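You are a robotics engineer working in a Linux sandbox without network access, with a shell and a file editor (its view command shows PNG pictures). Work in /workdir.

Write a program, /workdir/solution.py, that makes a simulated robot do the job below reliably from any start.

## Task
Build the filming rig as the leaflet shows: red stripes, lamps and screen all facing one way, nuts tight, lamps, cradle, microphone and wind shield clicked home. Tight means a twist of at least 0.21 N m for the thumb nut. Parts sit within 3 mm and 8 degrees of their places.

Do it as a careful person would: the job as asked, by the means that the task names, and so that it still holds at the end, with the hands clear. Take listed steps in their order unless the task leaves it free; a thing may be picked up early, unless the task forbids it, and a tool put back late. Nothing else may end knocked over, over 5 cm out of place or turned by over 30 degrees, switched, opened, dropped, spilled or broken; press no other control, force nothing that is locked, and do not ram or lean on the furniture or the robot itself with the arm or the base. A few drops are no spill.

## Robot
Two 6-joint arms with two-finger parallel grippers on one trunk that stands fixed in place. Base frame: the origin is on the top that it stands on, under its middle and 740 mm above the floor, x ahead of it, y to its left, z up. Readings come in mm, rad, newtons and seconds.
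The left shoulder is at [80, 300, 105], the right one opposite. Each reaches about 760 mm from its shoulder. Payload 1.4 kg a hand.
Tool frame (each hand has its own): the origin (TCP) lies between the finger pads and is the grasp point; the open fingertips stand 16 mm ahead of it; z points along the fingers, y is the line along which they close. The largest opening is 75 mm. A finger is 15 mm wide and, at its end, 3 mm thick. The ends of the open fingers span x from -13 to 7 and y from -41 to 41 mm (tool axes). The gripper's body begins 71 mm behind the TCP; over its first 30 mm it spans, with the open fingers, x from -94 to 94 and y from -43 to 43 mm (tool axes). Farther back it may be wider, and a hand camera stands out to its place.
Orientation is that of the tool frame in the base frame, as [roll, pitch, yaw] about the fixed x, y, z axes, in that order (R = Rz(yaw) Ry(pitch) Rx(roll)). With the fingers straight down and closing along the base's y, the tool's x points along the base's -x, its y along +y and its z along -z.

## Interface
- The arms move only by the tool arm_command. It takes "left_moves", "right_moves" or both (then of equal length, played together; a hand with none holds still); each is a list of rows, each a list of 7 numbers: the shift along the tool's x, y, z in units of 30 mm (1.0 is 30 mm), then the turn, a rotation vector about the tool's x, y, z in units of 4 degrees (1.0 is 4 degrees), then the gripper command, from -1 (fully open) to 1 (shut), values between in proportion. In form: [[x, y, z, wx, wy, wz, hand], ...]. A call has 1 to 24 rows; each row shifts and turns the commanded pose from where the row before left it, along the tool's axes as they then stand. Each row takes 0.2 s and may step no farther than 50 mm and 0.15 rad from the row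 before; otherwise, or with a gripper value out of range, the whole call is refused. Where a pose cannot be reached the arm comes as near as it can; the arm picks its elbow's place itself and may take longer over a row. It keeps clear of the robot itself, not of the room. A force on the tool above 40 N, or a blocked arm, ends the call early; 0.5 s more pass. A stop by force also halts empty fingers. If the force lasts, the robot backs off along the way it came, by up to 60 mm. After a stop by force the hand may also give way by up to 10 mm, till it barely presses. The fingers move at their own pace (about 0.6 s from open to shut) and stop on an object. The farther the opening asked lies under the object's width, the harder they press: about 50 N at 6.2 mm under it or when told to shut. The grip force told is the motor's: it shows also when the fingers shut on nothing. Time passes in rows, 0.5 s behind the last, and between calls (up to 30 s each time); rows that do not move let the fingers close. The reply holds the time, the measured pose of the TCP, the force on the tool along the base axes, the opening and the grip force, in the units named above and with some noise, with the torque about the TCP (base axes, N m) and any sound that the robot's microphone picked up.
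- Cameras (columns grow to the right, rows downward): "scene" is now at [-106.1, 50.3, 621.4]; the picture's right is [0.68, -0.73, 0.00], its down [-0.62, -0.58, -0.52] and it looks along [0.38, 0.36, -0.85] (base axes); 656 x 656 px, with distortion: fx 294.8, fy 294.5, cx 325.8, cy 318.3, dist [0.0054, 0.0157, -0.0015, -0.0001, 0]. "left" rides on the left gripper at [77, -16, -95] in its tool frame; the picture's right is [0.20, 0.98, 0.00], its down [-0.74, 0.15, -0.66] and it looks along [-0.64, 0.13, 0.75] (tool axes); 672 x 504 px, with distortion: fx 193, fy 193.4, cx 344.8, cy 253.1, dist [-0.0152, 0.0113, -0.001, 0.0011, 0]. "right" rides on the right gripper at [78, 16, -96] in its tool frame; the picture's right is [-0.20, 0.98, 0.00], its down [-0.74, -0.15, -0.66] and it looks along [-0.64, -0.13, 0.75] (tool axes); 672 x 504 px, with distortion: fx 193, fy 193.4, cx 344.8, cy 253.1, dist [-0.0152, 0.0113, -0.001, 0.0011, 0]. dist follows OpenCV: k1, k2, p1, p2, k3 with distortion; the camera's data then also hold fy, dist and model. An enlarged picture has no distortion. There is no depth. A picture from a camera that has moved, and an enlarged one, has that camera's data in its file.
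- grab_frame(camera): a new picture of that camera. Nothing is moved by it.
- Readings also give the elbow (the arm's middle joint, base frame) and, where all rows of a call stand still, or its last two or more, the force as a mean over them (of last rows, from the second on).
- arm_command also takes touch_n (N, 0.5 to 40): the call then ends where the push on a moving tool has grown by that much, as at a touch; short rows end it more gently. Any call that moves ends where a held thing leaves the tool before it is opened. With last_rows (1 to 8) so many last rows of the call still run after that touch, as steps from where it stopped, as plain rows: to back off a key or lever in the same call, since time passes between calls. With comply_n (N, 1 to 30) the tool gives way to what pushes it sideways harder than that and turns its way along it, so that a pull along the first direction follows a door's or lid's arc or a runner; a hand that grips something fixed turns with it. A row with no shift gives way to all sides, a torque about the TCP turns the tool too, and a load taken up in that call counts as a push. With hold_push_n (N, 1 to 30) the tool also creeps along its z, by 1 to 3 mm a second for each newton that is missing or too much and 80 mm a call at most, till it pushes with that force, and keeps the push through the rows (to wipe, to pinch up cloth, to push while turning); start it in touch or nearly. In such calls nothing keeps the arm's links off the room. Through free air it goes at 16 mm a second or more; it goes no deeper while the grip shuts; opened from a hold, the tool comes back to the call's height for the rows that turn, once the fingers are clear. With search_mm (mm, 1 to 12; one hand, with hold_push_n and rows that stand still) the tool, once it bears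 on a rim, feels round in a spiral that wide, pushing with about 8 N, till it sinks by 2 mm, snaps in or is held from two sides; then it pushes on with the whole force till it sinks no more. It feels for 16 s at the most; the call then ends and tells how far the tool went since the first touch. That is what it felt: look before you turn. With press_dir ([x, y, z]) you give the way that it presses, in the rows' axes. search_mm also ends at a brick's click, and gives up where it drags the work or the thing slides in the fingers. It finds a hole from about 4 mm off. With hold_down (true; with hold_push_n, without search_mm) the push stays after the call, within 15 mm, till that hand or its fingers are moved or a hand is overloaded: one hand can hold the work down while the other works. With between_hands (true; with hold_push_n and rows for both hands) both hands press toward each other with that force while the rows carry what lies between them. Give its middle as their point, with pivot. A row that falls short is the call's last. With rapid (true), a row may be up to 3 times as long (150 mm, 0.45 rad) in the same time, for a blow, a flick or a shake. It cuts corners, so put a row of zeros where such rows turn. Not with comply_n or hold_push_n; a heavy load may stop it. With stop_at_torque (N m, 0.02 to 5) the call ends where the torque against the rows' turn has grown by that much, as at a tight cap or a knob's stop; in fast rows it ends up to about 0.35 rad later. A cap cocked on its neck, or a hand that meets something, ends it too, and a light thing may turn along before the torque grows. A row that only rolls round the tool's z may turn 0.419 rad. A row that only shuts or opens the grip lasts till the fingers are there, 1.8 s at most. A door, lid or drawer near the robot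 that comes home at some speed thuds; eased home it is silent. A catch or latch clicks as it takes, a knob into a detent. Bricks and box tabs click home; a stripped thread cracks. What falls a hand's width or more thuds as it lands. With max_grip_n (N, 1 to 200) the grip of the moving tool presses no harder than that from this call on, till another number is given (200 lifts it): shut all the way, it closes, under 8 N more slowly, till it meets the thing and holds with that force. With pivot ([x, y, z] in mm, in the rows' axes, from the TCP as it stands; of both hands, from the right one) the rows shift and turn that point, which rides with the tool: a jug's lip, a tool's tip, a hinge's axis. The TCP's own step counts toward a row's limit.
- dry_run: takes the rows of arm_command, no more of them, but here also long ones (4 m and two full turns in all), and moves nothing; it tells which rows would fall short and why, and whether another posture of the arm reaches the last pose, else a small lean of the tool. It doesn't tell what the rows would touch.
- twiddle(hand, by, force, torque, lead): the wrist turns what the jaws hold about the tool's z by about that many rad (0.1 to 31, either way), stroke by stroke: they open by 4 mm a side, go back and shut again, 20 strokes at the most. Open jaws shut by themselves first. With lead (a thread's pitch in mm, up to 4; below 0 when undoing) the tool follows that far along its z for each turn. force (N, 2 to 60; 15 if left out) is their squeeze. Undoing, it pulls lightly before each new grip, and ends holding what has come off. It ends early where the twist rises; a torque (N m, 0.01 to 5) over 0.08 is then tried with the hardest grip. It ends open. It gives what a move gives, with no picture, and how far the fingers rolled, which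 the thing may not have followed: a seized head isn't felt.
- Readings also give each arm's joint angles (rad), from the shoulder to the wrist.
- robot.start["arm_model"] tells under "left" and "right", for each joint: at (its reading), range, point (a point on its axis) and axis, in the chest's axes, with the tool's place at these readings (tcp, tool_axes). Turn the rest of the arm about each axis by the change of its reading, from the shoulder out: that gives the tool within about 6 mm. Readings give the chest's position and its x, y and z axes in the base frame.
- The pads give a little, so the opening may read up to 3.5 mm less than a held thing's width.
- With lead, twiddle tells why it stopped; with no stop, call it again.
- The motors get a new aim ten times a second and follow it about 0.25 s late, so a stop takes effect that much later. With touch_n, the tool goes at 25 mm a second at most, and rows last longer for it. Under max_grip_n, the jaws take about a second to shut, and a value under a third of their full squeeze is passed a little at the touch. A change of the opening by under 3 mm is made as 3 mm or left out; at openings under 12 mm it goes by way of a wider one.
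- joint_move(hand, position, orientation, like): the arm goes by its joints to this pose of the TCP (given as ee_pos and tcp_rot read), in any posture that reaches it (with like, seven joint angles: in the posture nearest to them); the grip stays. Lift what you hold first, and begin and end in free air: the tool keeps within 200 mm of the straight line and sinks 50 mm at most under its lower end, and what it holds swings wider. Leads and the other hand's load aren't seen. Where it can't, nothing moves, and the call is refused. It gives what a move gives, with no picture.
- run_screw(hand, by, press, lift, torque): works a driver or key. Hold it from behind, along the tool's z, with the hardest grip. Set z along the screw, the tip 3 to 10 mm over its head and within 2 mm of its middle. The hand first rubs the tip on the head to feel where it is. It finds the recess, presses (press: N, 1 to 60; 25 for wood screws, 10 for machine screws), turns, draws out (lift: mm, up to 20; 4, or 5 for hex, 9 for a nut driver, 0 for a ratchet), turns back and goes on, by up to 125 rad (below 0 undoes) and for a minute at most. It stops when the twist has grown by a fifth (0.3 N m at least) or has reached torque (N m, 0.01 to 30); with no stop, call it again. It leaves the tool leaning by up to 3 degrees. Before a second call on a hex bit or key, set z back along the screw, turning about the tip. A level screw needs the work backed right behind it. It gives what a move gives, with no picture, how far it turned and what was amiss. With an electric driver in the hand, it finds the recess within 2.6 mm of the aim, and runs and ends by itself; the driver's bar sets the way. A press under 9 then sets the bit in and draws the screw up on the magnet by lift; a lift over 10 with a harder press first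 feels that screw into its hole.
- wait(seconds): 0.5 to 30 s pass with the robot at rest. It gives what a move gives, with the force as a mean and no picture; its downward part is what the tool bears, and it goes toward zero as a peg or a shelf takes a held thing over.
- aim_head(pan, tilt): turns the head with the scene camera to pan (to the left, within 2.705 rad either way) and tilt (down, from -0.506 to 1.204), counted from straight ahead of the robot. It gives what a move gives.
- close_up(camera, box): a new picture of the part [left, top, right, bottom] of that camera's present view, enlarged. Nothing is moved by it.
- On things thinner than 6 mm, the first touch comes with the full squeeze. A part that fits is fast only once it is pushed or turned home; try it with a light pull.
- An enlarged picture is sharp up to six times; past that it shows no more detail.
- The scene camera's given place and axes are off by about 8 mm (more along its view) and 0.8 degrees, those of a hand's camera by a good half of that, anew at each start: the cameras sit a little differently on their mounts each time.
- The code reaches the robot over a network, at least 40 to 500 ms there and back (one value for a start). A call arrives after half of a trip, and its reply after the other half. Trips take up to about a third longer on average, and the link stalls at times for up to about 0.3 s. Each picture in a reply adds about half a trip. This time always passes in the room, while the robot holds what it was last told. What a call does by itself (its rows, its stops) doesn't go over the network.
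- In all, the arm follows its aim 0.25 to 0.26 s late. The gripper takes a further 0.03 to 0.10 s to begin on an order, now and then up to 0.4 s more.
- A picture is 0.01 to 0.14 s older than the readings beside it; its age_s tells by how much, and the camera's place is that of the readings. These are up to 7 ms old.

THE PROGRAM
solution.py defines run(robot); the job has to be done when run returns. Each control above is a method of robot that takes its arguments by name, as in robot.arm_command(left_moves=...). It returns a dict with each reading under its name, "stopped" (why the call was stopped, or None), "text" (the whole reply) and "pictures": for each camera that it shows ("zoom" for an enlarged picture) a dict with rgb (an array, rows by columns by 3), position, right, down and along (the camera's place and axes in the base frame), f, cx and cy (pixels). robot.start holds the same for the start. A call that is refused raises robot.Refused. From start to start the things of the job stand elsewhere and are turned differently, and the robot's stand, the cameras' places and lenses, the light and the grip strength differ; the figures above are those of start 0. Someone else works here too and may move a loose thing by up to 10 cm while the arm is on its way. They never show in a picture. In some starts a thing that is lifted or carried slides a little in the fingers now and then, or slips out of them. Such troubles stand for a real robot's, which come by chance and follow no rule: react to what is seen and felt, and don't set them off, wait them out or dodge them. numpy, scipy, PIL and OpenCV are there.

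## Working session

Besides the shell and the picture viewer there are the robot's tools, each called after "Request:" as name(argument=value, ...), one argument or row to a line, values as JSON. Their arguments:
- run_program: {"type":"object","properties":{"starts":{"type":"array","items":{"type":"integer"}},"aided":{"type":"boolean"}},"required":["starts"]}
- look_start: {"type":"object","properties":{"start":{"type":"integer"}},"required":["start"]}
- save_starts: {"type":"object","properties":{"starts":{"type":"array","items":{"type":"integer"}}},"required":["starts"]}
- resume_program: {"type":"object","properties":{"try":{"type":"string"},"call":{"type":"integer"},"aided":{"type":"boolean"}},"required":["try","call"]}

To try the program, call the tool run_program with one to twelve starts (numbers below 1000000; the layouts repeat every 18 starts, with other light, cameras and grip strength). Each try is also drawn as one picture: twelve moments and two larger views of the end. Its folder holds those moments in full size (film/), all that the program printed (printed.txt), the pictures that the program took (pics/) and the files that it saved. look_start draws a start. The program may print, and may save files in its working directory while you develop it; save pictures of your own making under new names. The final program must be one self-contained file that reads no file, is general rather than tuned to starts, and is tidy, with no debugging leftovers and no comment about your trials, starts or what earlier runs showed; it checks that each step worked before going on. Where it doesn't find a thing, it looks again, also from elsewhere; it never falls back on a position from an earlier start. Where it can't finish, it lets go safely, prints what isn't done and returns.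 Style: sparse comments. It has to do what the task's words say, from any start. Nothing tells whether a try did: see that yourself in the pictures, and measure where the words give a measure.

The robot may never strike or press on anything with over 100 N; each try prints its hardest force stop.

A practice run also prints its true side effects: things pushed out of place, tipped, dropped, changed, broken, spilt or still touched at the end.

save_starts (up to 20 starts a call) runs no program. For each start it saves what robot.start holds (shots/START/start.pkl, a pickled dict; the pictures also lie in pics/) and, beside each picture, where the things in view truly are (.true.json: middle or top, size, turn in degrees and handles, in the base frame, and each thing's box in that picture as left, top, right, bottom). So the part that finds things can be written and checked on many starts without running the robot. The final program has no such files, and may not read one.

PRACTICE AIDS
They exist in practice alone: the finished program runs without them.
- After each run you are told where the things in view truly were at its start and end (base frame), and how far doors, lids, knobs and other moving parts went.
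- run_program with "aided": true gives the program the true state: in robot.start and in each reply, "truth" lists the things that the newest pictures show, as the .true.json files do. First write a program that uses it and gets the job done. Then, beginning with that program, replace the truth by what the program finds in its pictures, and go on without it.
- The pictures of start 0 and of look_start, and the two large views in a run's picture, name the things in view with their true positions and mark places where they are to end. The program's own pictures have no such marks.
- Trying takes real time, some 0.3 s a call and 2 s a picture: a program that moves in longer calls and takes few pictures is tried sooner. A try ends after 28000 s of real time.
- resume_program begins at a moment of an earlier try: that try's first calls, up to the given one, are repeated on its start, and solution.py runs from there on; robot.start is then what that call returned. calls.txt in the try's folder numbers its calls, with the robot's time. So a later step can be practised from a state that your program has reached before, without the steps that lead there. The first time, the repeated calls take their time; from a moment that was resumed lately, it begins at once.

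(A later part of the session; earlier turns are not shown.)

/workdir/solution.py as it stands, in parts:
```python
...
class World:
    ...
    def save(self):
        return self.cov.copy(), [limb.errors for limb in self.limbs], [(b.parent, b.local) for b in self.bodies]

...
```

View /workdir/runs/036_start2004/film.png

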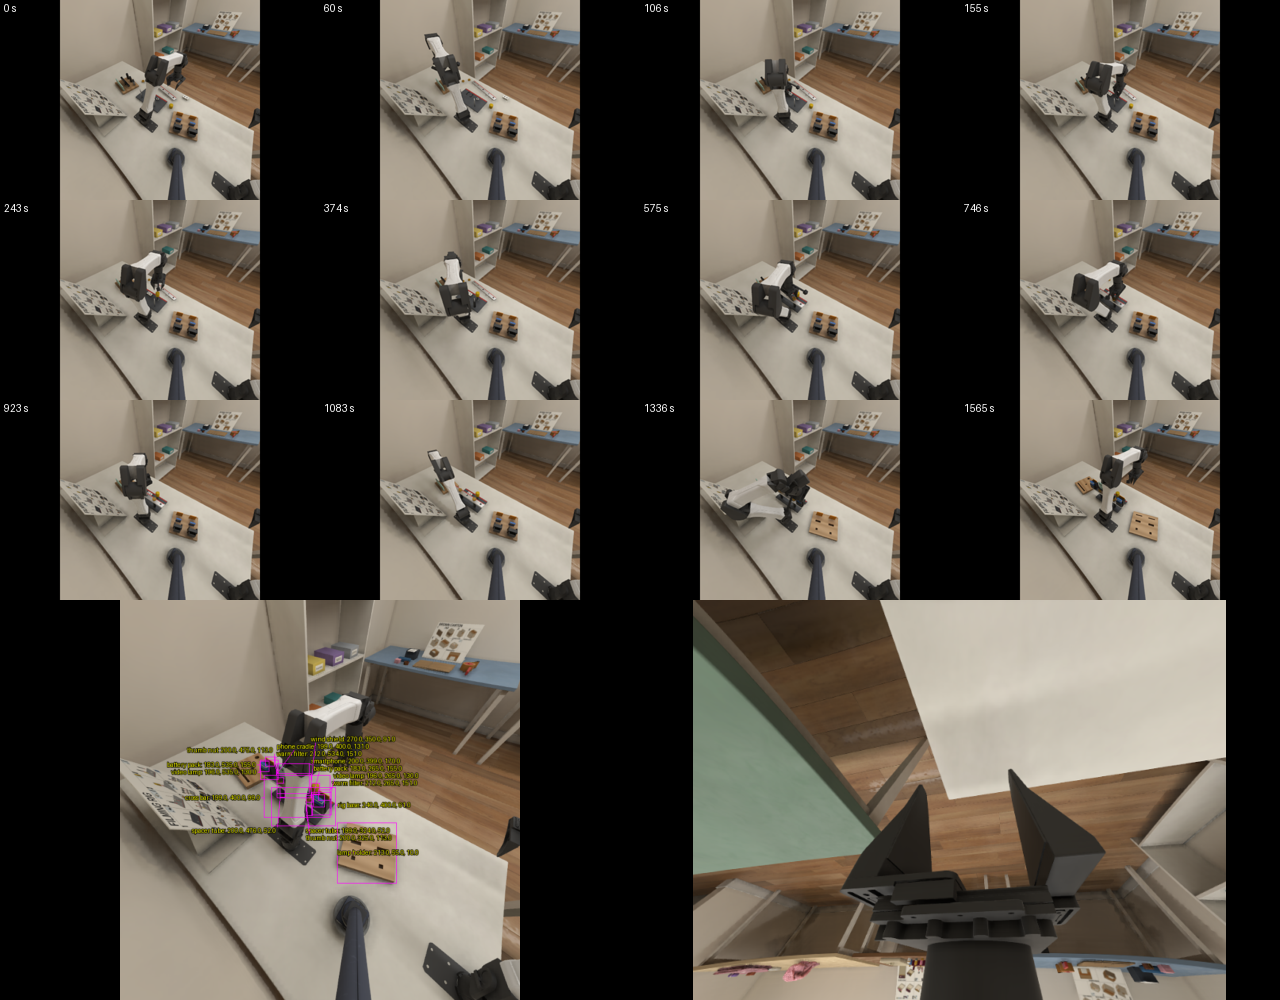

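View /workdir/runs/036_start2006/film.png

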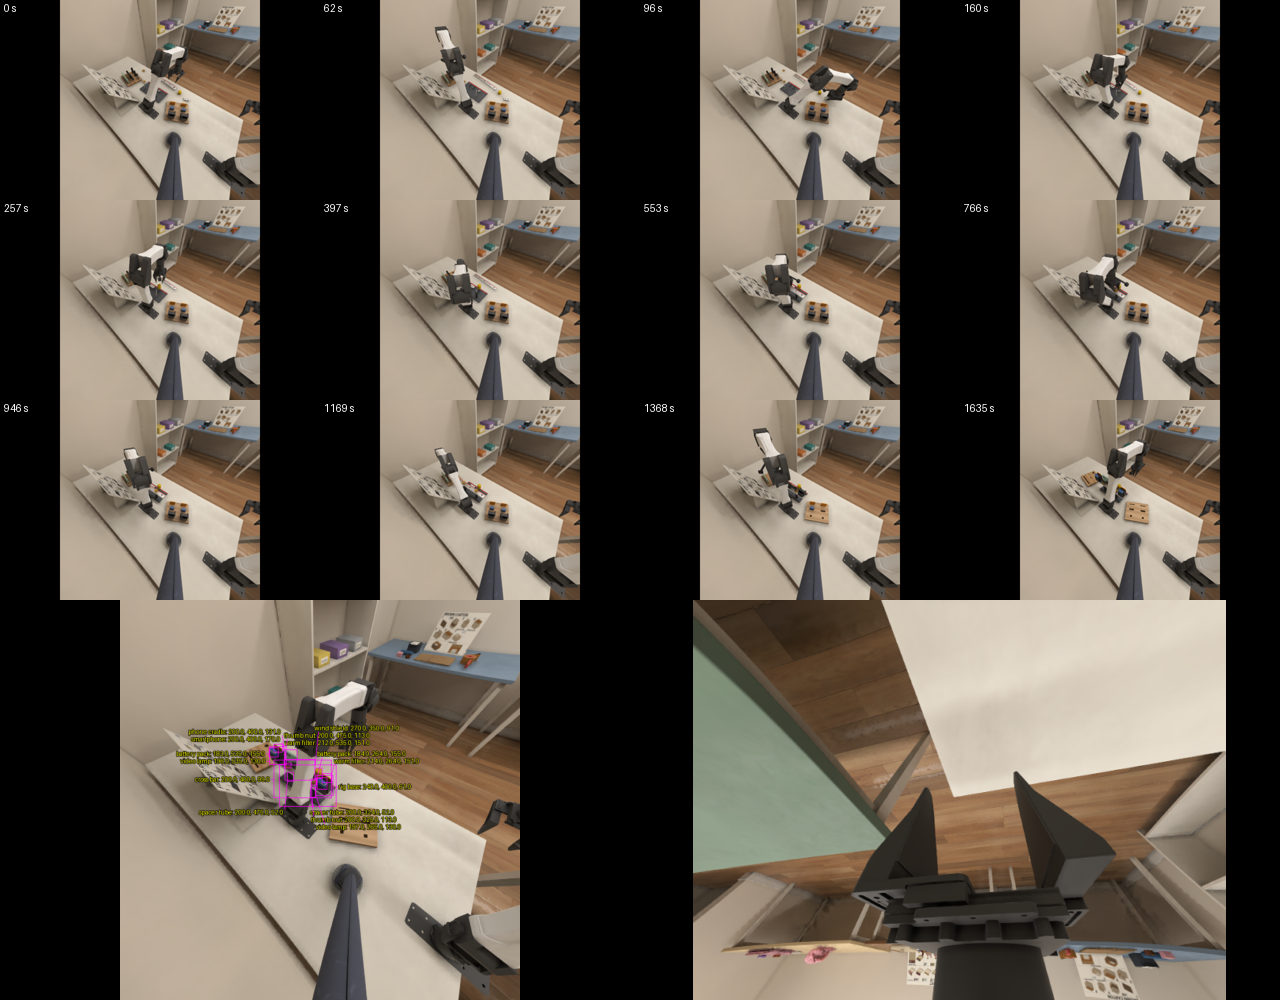

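View /workdir/runs/036_start2012/film.png

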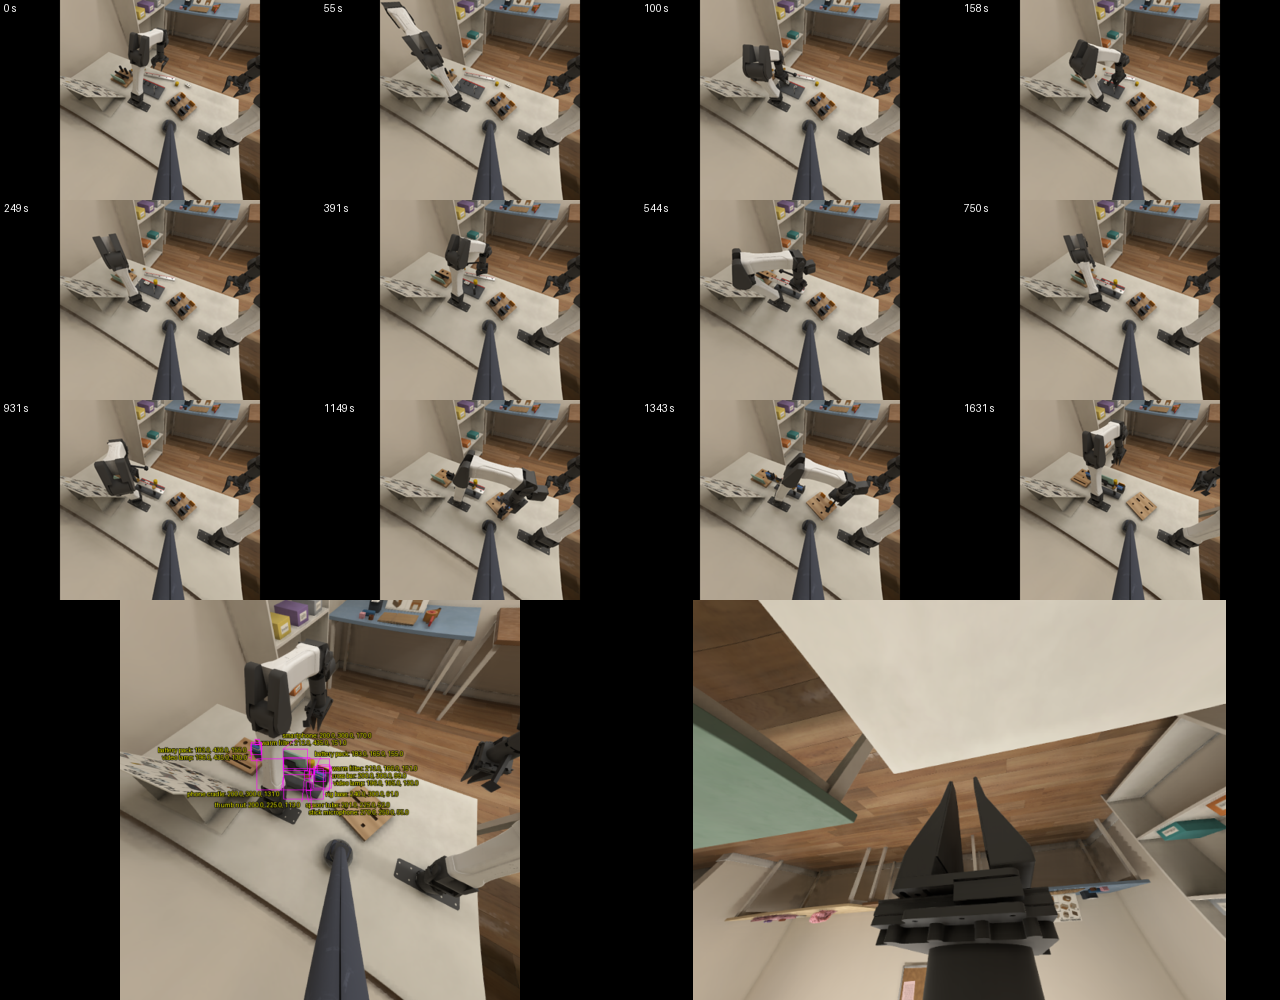

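```bash
cd /workdir && for d in runs/036_*; do echo "== $d: $(ls $d/pics | wc -l) files; last: $(ls $d/pics | grep png | tail -4 | tr '\n' ' ')"; done; tail -25 runs/036_start2004/calls.txt | cut -c1-200; ls runs/036_start2004/film
```

```text
== runs/036_start2002: 374 files; last: 981_left.png 985_left.png 988_zoom.png 991_zoom.png 
== runs/036_start2003: 374 files; last: 979_left.png 982_zoom.png 985_zoom.png 995_left.png 
== runs/036_start2004: 386 files; last: 981_zoom.png 988_left.png 991_zoom.png 994_zoom.png 
== runs/036_start2005: 394 files; last: 983_left.png 984_zoom.png 993_right.png 997_right.png 
== runs/036_start2006: 392 files; last: 981_zoom.png 987_left.png 990_zoom.png 993_zoom.png 
== runs/036_start2007: 398 files; last: 977_zoom.png 980_zoom.png 992_left.png 993_zoom.png 
== runs/036_start2008: 400 files; last: 985_zoom.png 988_zoom.png 994_left.png 999_left.png 
== runs/036_start2009: 374 files; last: 985_zoom.png 992_left.png 995_zoom.png 998_zoom.png 
== runs/036_start2010: 396 files; last: 981_zoom.png 990_right.png 994_right.png 998_right.png 
== runs/036_start2011: 378 files; last: 982_left.png 985_zoom.png 988_zoom.png 996_left.png 
== runs/036_start2012: 398 files; last: 980_zoom.png 983_zoom.png 995_left.png 996_zoom.png 
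== runs/036_start2013: 412 files; last: 984_zoom.png 987_zoom.png 995_left.png 999_left.png 
963 1518.8 s arm_command
964 1519.8 s arm_command
965 1521.9 s arm_command
966 1523.2 s wait
967 1523.4 s grab_frame
968 1524.3 s close_up
969 1527.4 s arm_command
970 1528.8 s joint_move
971 1534.1 s arm_command
972 1535.3 s wait
973 1535.5 s grab_frame
974 1536.4 s close_up
975 1544.3 s joint_move
976 1546.0 s arm_command
977 1547.2 s wait
978 1547.4 s grab_frame
979 1548.5 s close_up
980 1552.7 s joint_move
981 1554.2 s arm_command
982 1555.5 s wait
983 1555.7 s grab_frame
984 1556.8 s close_up
985 1559.3 s joint_move
986 1563.8 s arm_command
987 1565.0 s wait
00_0s.png
01_60s.png
02_106s.png
03_155s.png
04_243s.png
05_374s.png
06_575s.png
07_746s.png
08_923s.png
09_1083s.png
10_1336s.png
11_1565s.png
```

```bash
cd /workdir && grep -n "^def \|^class \|^    def " solution.py | head -250; sed -n '/^def run/,$p' solution.py
```

```text
23:def unit(v):
28:def rot(w):
32:def rotvec(R):
36:def frame(p=(0, 0, 0), R=None, yaw=0.0):
43:def inv(T):
47:def apply(T, points):
51:def shifted(T, d):
55:def twisted(T, twist, about):
61:def between(A, B):
66:def carrier(T):
72:def yaw_of(T):
76:def lean_of(T):
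80:def wrap(angle, period=360.0):
87:def polygon(r, z, sides):
92:class Shape:
95:    def __init__(self, step=1.5, pitch=6.0, bevel=0.0):
100:    def edge(self, points, along, inward, face, other_face, paint):
106:    def line(self, a, b, inward, face, other_face, paint):
112:    def solid(self, corners):
128:    def box(self, x, y, z, paint=None, skip=()):
142:    def patch(self, x, y, z, paint, face=EZ):
153:    def circle(self, r, centre, paint, face=EZ, rim=False):
161:    def rim(self, r, z, paint, sides, face=EZ):
169:    def cylinder(self, r, z, paint=None, at=(0, 0), rims=(0, 1)):
178:    def dome(self, profile, paint, sides=48, squash=np.eye(3)):
183:    def outline(self, points, eye):
197:    def samples(self, eye):
225:    def hides(self, points, eye, margin):
237:    def distance(self, points, most=30.0):
252:def both(half, middle=0.0):
256:def side(sign, a, b, middle=0.0):
260:def base_shape():
271:def tray_shape(slots, holes=()):
280:def bar_shape():
287:def lamp_shape():
298:def cradle_shape():
307:def battery_shape():
314:def shield_shape(way=EY, width=33.6):
321:def nut_shape():
327:def phone_shape():
332:def finger_shape(k, mirror):
381:def ramp(x, lo, hi):
385:def paint_match(rgb, paint):
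414:def pose_of(picture):
419:class View:
422:    def __init__(self, picture, camera, white):
439:    def pose(self):
442:    def project(self, points):
446:    def inside(self, uv):
450:    def cover(self, points, radius):
457:class Edges:
460:    def __init__(self, view, bodies, blockers, most=700):
499:    def jacobian(self):
502:    def measure(self, reach, peaks=5):
529:    def match(self, shift, width):
536:def pose_in(reply, side):
540:class Chain:
544:    def __init__(self, start, side):
554:    def forward(self, q):
569:    def guess(self, goals):
578:    def solve(self, goals, seed=None, within=0.1):
593:    def room(self, q):
598:    def load(self, q):
607:    def self_gap(self, q):
620:class Body:
623:    def __init__(self, kind, slot, parent=None, local=None):
631:    def pose(self):
635:    def corners(self):
639:    def middle(self):
643:    def root(self):
646:    def known_homes(self):
650:class Limb:
654:    def __init__(self, world, chain, side):
665:    def bend(self, q):
668:    def stand(self):
671:    def tool_at(self, q):
674:    def joints_for(self, poses, seed=None):
679:    def update(self, reading, angles):
684:    def fade(self, keep):
691:    def open_to(self, gap):
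695:    def motion(self):
701:class World:
704:    def __init__(self):
707:    def grow(self, sigma):
711:    def add(self, kind, parent=None, local=None, shift=0, turn=0):
717:    def known(self):
720:    def things(self, but=None):
724:    def stand_ins(self):
729:    def family(self, body):
732:    def loosen(self, body, shift, turn, axes=None):
739:    def put(self, body, parent, local, shift, turn):
745:    def attach(self, body, parent):
753:    def motion(self, body):
764:    def relative(self, body, other, point):
768:    def nudge(self, change):
775:    def measure(self, rows, miss, sigma):
781:    def save(self):
784:    def restore(self, saved):
791:    def ways(self, bodies, camera):
801:    def fit(self, view, bodies):
848:class Trouble(Exception):
852:class Lost(Trouble):
856:def tool_pose(point, heading, tilt):
861:def cloud(bodies, T):
866:class Obstacles:
867:    def __init__(self, bodies, T=frame()):
873:    def gap(self, points, most=20.0, table=True):
885:class Arm(Limb):
892:    def __init__(self, robot, world, side):
901:    def pose(self):
905:    def holds(self):
908:    def bearing(self, point):
911:    def rest(self):
915:    def take(self, reply):
923:    def pause(self):
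929:    def rows(self, poses):
938:    def play(self, postures, **options):
952:    def check(self, stopped):
960:    def command(self, pose):
969:    def sync(self):
973:    def aim_fingers(self, gap):
976:    def grip(self, gap, width=0, force=200):
984:    def twist(self, axis, point):
990:    def follow(self, poses, push=0.0, at=None, **options):
1003:    def move(self, goal, step=10.0, **options):
1009:    def learn(self, most=14.0):
1017:    def settle(self, goal, within=0.6, tries=3):
1024:    def travel(self, goal, wary=False):
1045:    def rise(self, by):
1049:    def draw_back(self, by):
1052:    def leaned(self, pose, pivot, axis=None, room=1.5):
1061:    def opened(self, gap):
1069:    def surroundings(self):
1077:    def clearance(self, pose):
1081:    def length(self, a, b):
1087:    def above(self, q):
1103:    def route(self, start, end, margin, slope):
1147:class Eye:
1150:    def __init__(self, robot, world, name, camera):
1156:    def table_colour(self, view):
1163:    def picture(self, points=None):
1177:    def fit(self, view, bodies, least=0.5, doubts=()):
1195:    def votes(self, view, body):
1205:    def agreement(self, view, body):
1208:    def hidden(self, points):
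1214:    def in_plain_view(self, view, body):
1220:    def uncovered(self, view, bodies):
1231:    def sightings(self, view, sign, others):
1277:    def find(self, view, body):
1304:class Grasp:
1311:    def turned(self, turn):
1316:class Part:
1327:    def any_grasps(self, shape):
1336:def holds(width, points, headings, tilts, drops=(0,)):
1342:def spots(xs, ys, zs):
1381:def strain(arm, goals, slack=0):
1397:class Holds:
1400:    def __init__(self, arm, body, grasps, pose, entry=None, slack=0):
1406:    def rises(self, grasp):
1409:    def cost(self, k):
1417:    def best(self, among):
1427:def variants(part):
1433:def choose_grasp(arm, body, end):
1449:def unlike(grasps, count, usable):
1460:def stand_off(body, grasp):
1466:class Relay:
1469:    def __init__(self, arms, body, end, margin):
1474:    def from_table(self):
1481:    def from_hand(self, arm, grasp):
1487:    def picks(self, arm):
1497:    def middles(self, arm):
1503:    def ends(self, arm):
1510:    def link(self, giver, givens, hops):
1526:    def slides_off(self, arm, grasp):
1530:    def get_along(self, giver, given, taker, taken):
1544:    def meeting(self, giver, given, taker, taken):
1561:    def offers(self, arm):
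1567:def resting_poses(body):
1582:def way_down(arm, body, grasp, spot, slack=0):
1591:def pulled(image, by):
1596:class Scan:
1599:    def __init__(self, eye, view, body, place, smear):
1627:    def best_shift(self, pose, span):
1644:    def lying(self, places, span):
1654:    def leaning(self, found):
1664:    def apart(self, found, count, distance, points=None):
1678:def around(points, margin):
1682:class Scene:
1685:    def __init__(self, robot):
1709:    def standing(self):
1714:    def other(self, arm):
1717:    def holder(self, body):
1720:    def lose(self, body):
1724:    def make_way(self, arm):
1730:    def look(self, arm, points=None):
1748:    def follow_standing(self, arm, body):
1763:    def follow_held(self, eye, view, body):
1779:    def look_with_head(self, body):
1790:    def doubt_overlaps(self, body):
1796:    def close_look(self, arm, body, down=0):
1799:    def sees(self, arm, body, shift=1, turn=5, least=0.58):
1806:    def look_from_above(self, arm, x, y, heading):
1825:    def look_at(self, arm, body):
1828:    def locate(self, body):
1845:    def search(self, body, last, places):
1866:    def make_out(self, arm, body, at, last):
1884:    def overlap(self, body):
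1891:    def first_guesses(self, body, at, last):
1901:    def weigh(self, body, guesses, last):
1920:    def survey(self):
1926:    def calibrate_right(self):
1933:    def free_spot(self, arm, body):
1948:class Seat:
1951:    def __init__(self, body, parent, place):
1957:    def local(self):
1961:    def pose(self):
1965:    def aim(self):
1971:    def offset(self):
1976:    def entered(self):
1981:    def goal(self, arm, height, aside=(0, 0)):
1989:class Builder(Scene):
1990:    def steps(self):
2004:    def install(self, seat, tries=10):
2030:    def recover(self, body):
2048:    def park(self):
2060:    def approach(self, arm, goal, height):
2072:    def plan_pick(self, seat):
2089:    def relays(self, seat, margin, overturned):
2095:    def pick(self, seat):
2127:    def seize(self, arm, body, grasp, back):
2143:    def take_hold(self, arm, body, grasp):
2155:    def lift(self, arm, body):
2164:    def let_go(self, arm, body):
2171:    def put_down(self, arm, body):
2189:    def ready_hand(self, seat):
2209:    def hand_over(self, giver, body, grasp, pose):
2231:    def set_in(self, arm, seat):
2254:    def line_up(self, arm, seat):
2271:    def lower(self, arm, seat):
2291:    def finish(self, seat):
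2306:    def height_of(self, seat):
2315:    def press_on(self, seat, forces):
2348:    def over_nut(self, arm, seat, heading, height):
2352:    def swing(self, arm, seat, heading, height, **options):
2360:    def gripping(self, arm, seat, heading):
2380:    def screw_down(self, arm, seat):
2397:    def tighten(self, arm, seat):
2412:def run(robot):
def run(robot):
    builder = Builder(robot)
    to_do = list(builder.steps())
    try:
        builder.survey()
        while to_do:
            builder.install(to_do[0])
            to_do.pop(0)
    except Trouble as trouble:
        print(f"Stopped: {trouble}. Not in place: {', '.join(seat.body.kind for seat in to_do)}.")
    builder.park()
```

```bash
cd /workdir && cat > /tmp/mont.py <<'EOF'
import sys, glob, os
from PIL import Image, ImageDraw
runs = sorted(glob.glob(sys.argv[1]))
n = int(sys.argv[3]) if len(sys.argv) > 3 else 4
W = 380
sheet = Image.new("RGB", (W * n, 285 * len(runs)))
for r, d in enumerate(runs):
    files = sorted(glob.glob(d + "/pics/*.png"), key=lambda f: int(os.path.basename(f).split("_")[0]))
    for c, f in enumerate(files[-n:]):
        im = Image.open(f).convert("RGB")
        im.thumbnail((W, 285))
        ImageDraw.Draw(im).text((4, 4), d[-9:] + " " + os.path.basename(f), fill=(255, 255, 0))
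        sheet.paste(im, (c * W, r * 285))
sheet.save(sys.argv[2])
EOF
python3 /tmp/mont.py 'runs/036_start200[2-7]' /tmp/m1.png 4; python3 /tmp/mont.py 'runs/036_start20[01][0-389]' /tmp/m2.png 4; sed -n 1989,2060p solution.py
```

```text
class Builder(Scene):
    def steps(self):
        base, bar, lamps = self.base, self.bar, self.lamps
        yield Seat(self.remote, base, (*BRACKET, 13.5))
        yield Seat(self.microphone, base, (*SOCKET, 14))
        yield Seat(self.shield, self.microphone, (0, 0, 57))
        yield from (Seat(tube, base, (*post, 12)) for tube, post in zip(self.tubes, POSTS))
        yield Seat(bar, base, (-40, 0, 92))
        yield from (Seat(nut, base, (*post, 106)) for nut, post in zip(self.nuts, POSTS))
        yield Seat(self.cradle, bar, (0, 0, 2))
        yield from (Seat(lamp, bar, (0, y, 2)) for lamp, y in zip(lamps, (135, -135)))
        yield from (Seat(battery, lamp, (-16.5, 0, 34)) for battery, lamp in zip(self.batteries, lamps))
        yield from (Seat(filter_, lamp, (12.4, 0, 26)) for filter_, lamp in zip(self.filters, lamps))
        yield Seat(self.phone, self.cradle, (0, 0, 40))

    def install(self, seat, tries=10):
        body = seat.body
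        for attempt in range(tries):
            for arm in self.arms:
                arm.snags = arm.snags + [arm.errand] if attempt > 1 else []
            try:
                if attempt:
                    self.recover(body)
                if attempt == 6 and (arm := self.holder(body)):
                    self.put_down(arm, body)
                    self.lose(body)
                self.locate(seat.parent.root)
                self.locate(body.root)
                if not self.holder(body) and (seat.stuck or not seat.entered()):
                    self.pick(seat)
                if self.holder(body):
                    self.set_in(self.ready_hand(seat), seat)
                else:
                    self.look_at(self.left, body)
                return self.screw_down(self.left, seat) if body.kind == "nut" else self.finish(seat)
            except Lost:
                raise
            except Trouble as trouble:
                print(f"Trouble with the {body.kind}: {trouble}.")
        raise Trouble(f"the {body.kind} cannot be set in")

    def recover(self, body):
        """Gets the hands, and the part if it is still held, clear of all else."""
        if (holder := self.holder(body)) and not holder.holds:
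            self.lose(body)
        holder = self.holder(body)
        for arm in self.arms:
            if arm is not holder:
                if arm.width or arm.squeeze > 1.5:
                    arm.grip(arm.gap + 12)
                if arm.clearance(arm.pose) < 12:
                    with suppress(Trouble):
                        if holder:
                            arm.draw_back(60)
                        else:
                            arm.rise(40)
        if holder:
            self.lift(holder, body)

    def park(self):
        for body in self.world.bodies:
            if body.kind in PARTS and self.holder(body):
                with suppress(Trouble):
                    self.recover(body)
                    if arm := self.holder(body):
                        self.put_down(arm, body)
        for arm in (self.right, self.left):
            if norm(between(arm.pose, arm.home)[:3]) > 40:
                with suppress(Trouble):
                    arm.travel(arm.home)

    def approach(self, arm, goal, height):
```

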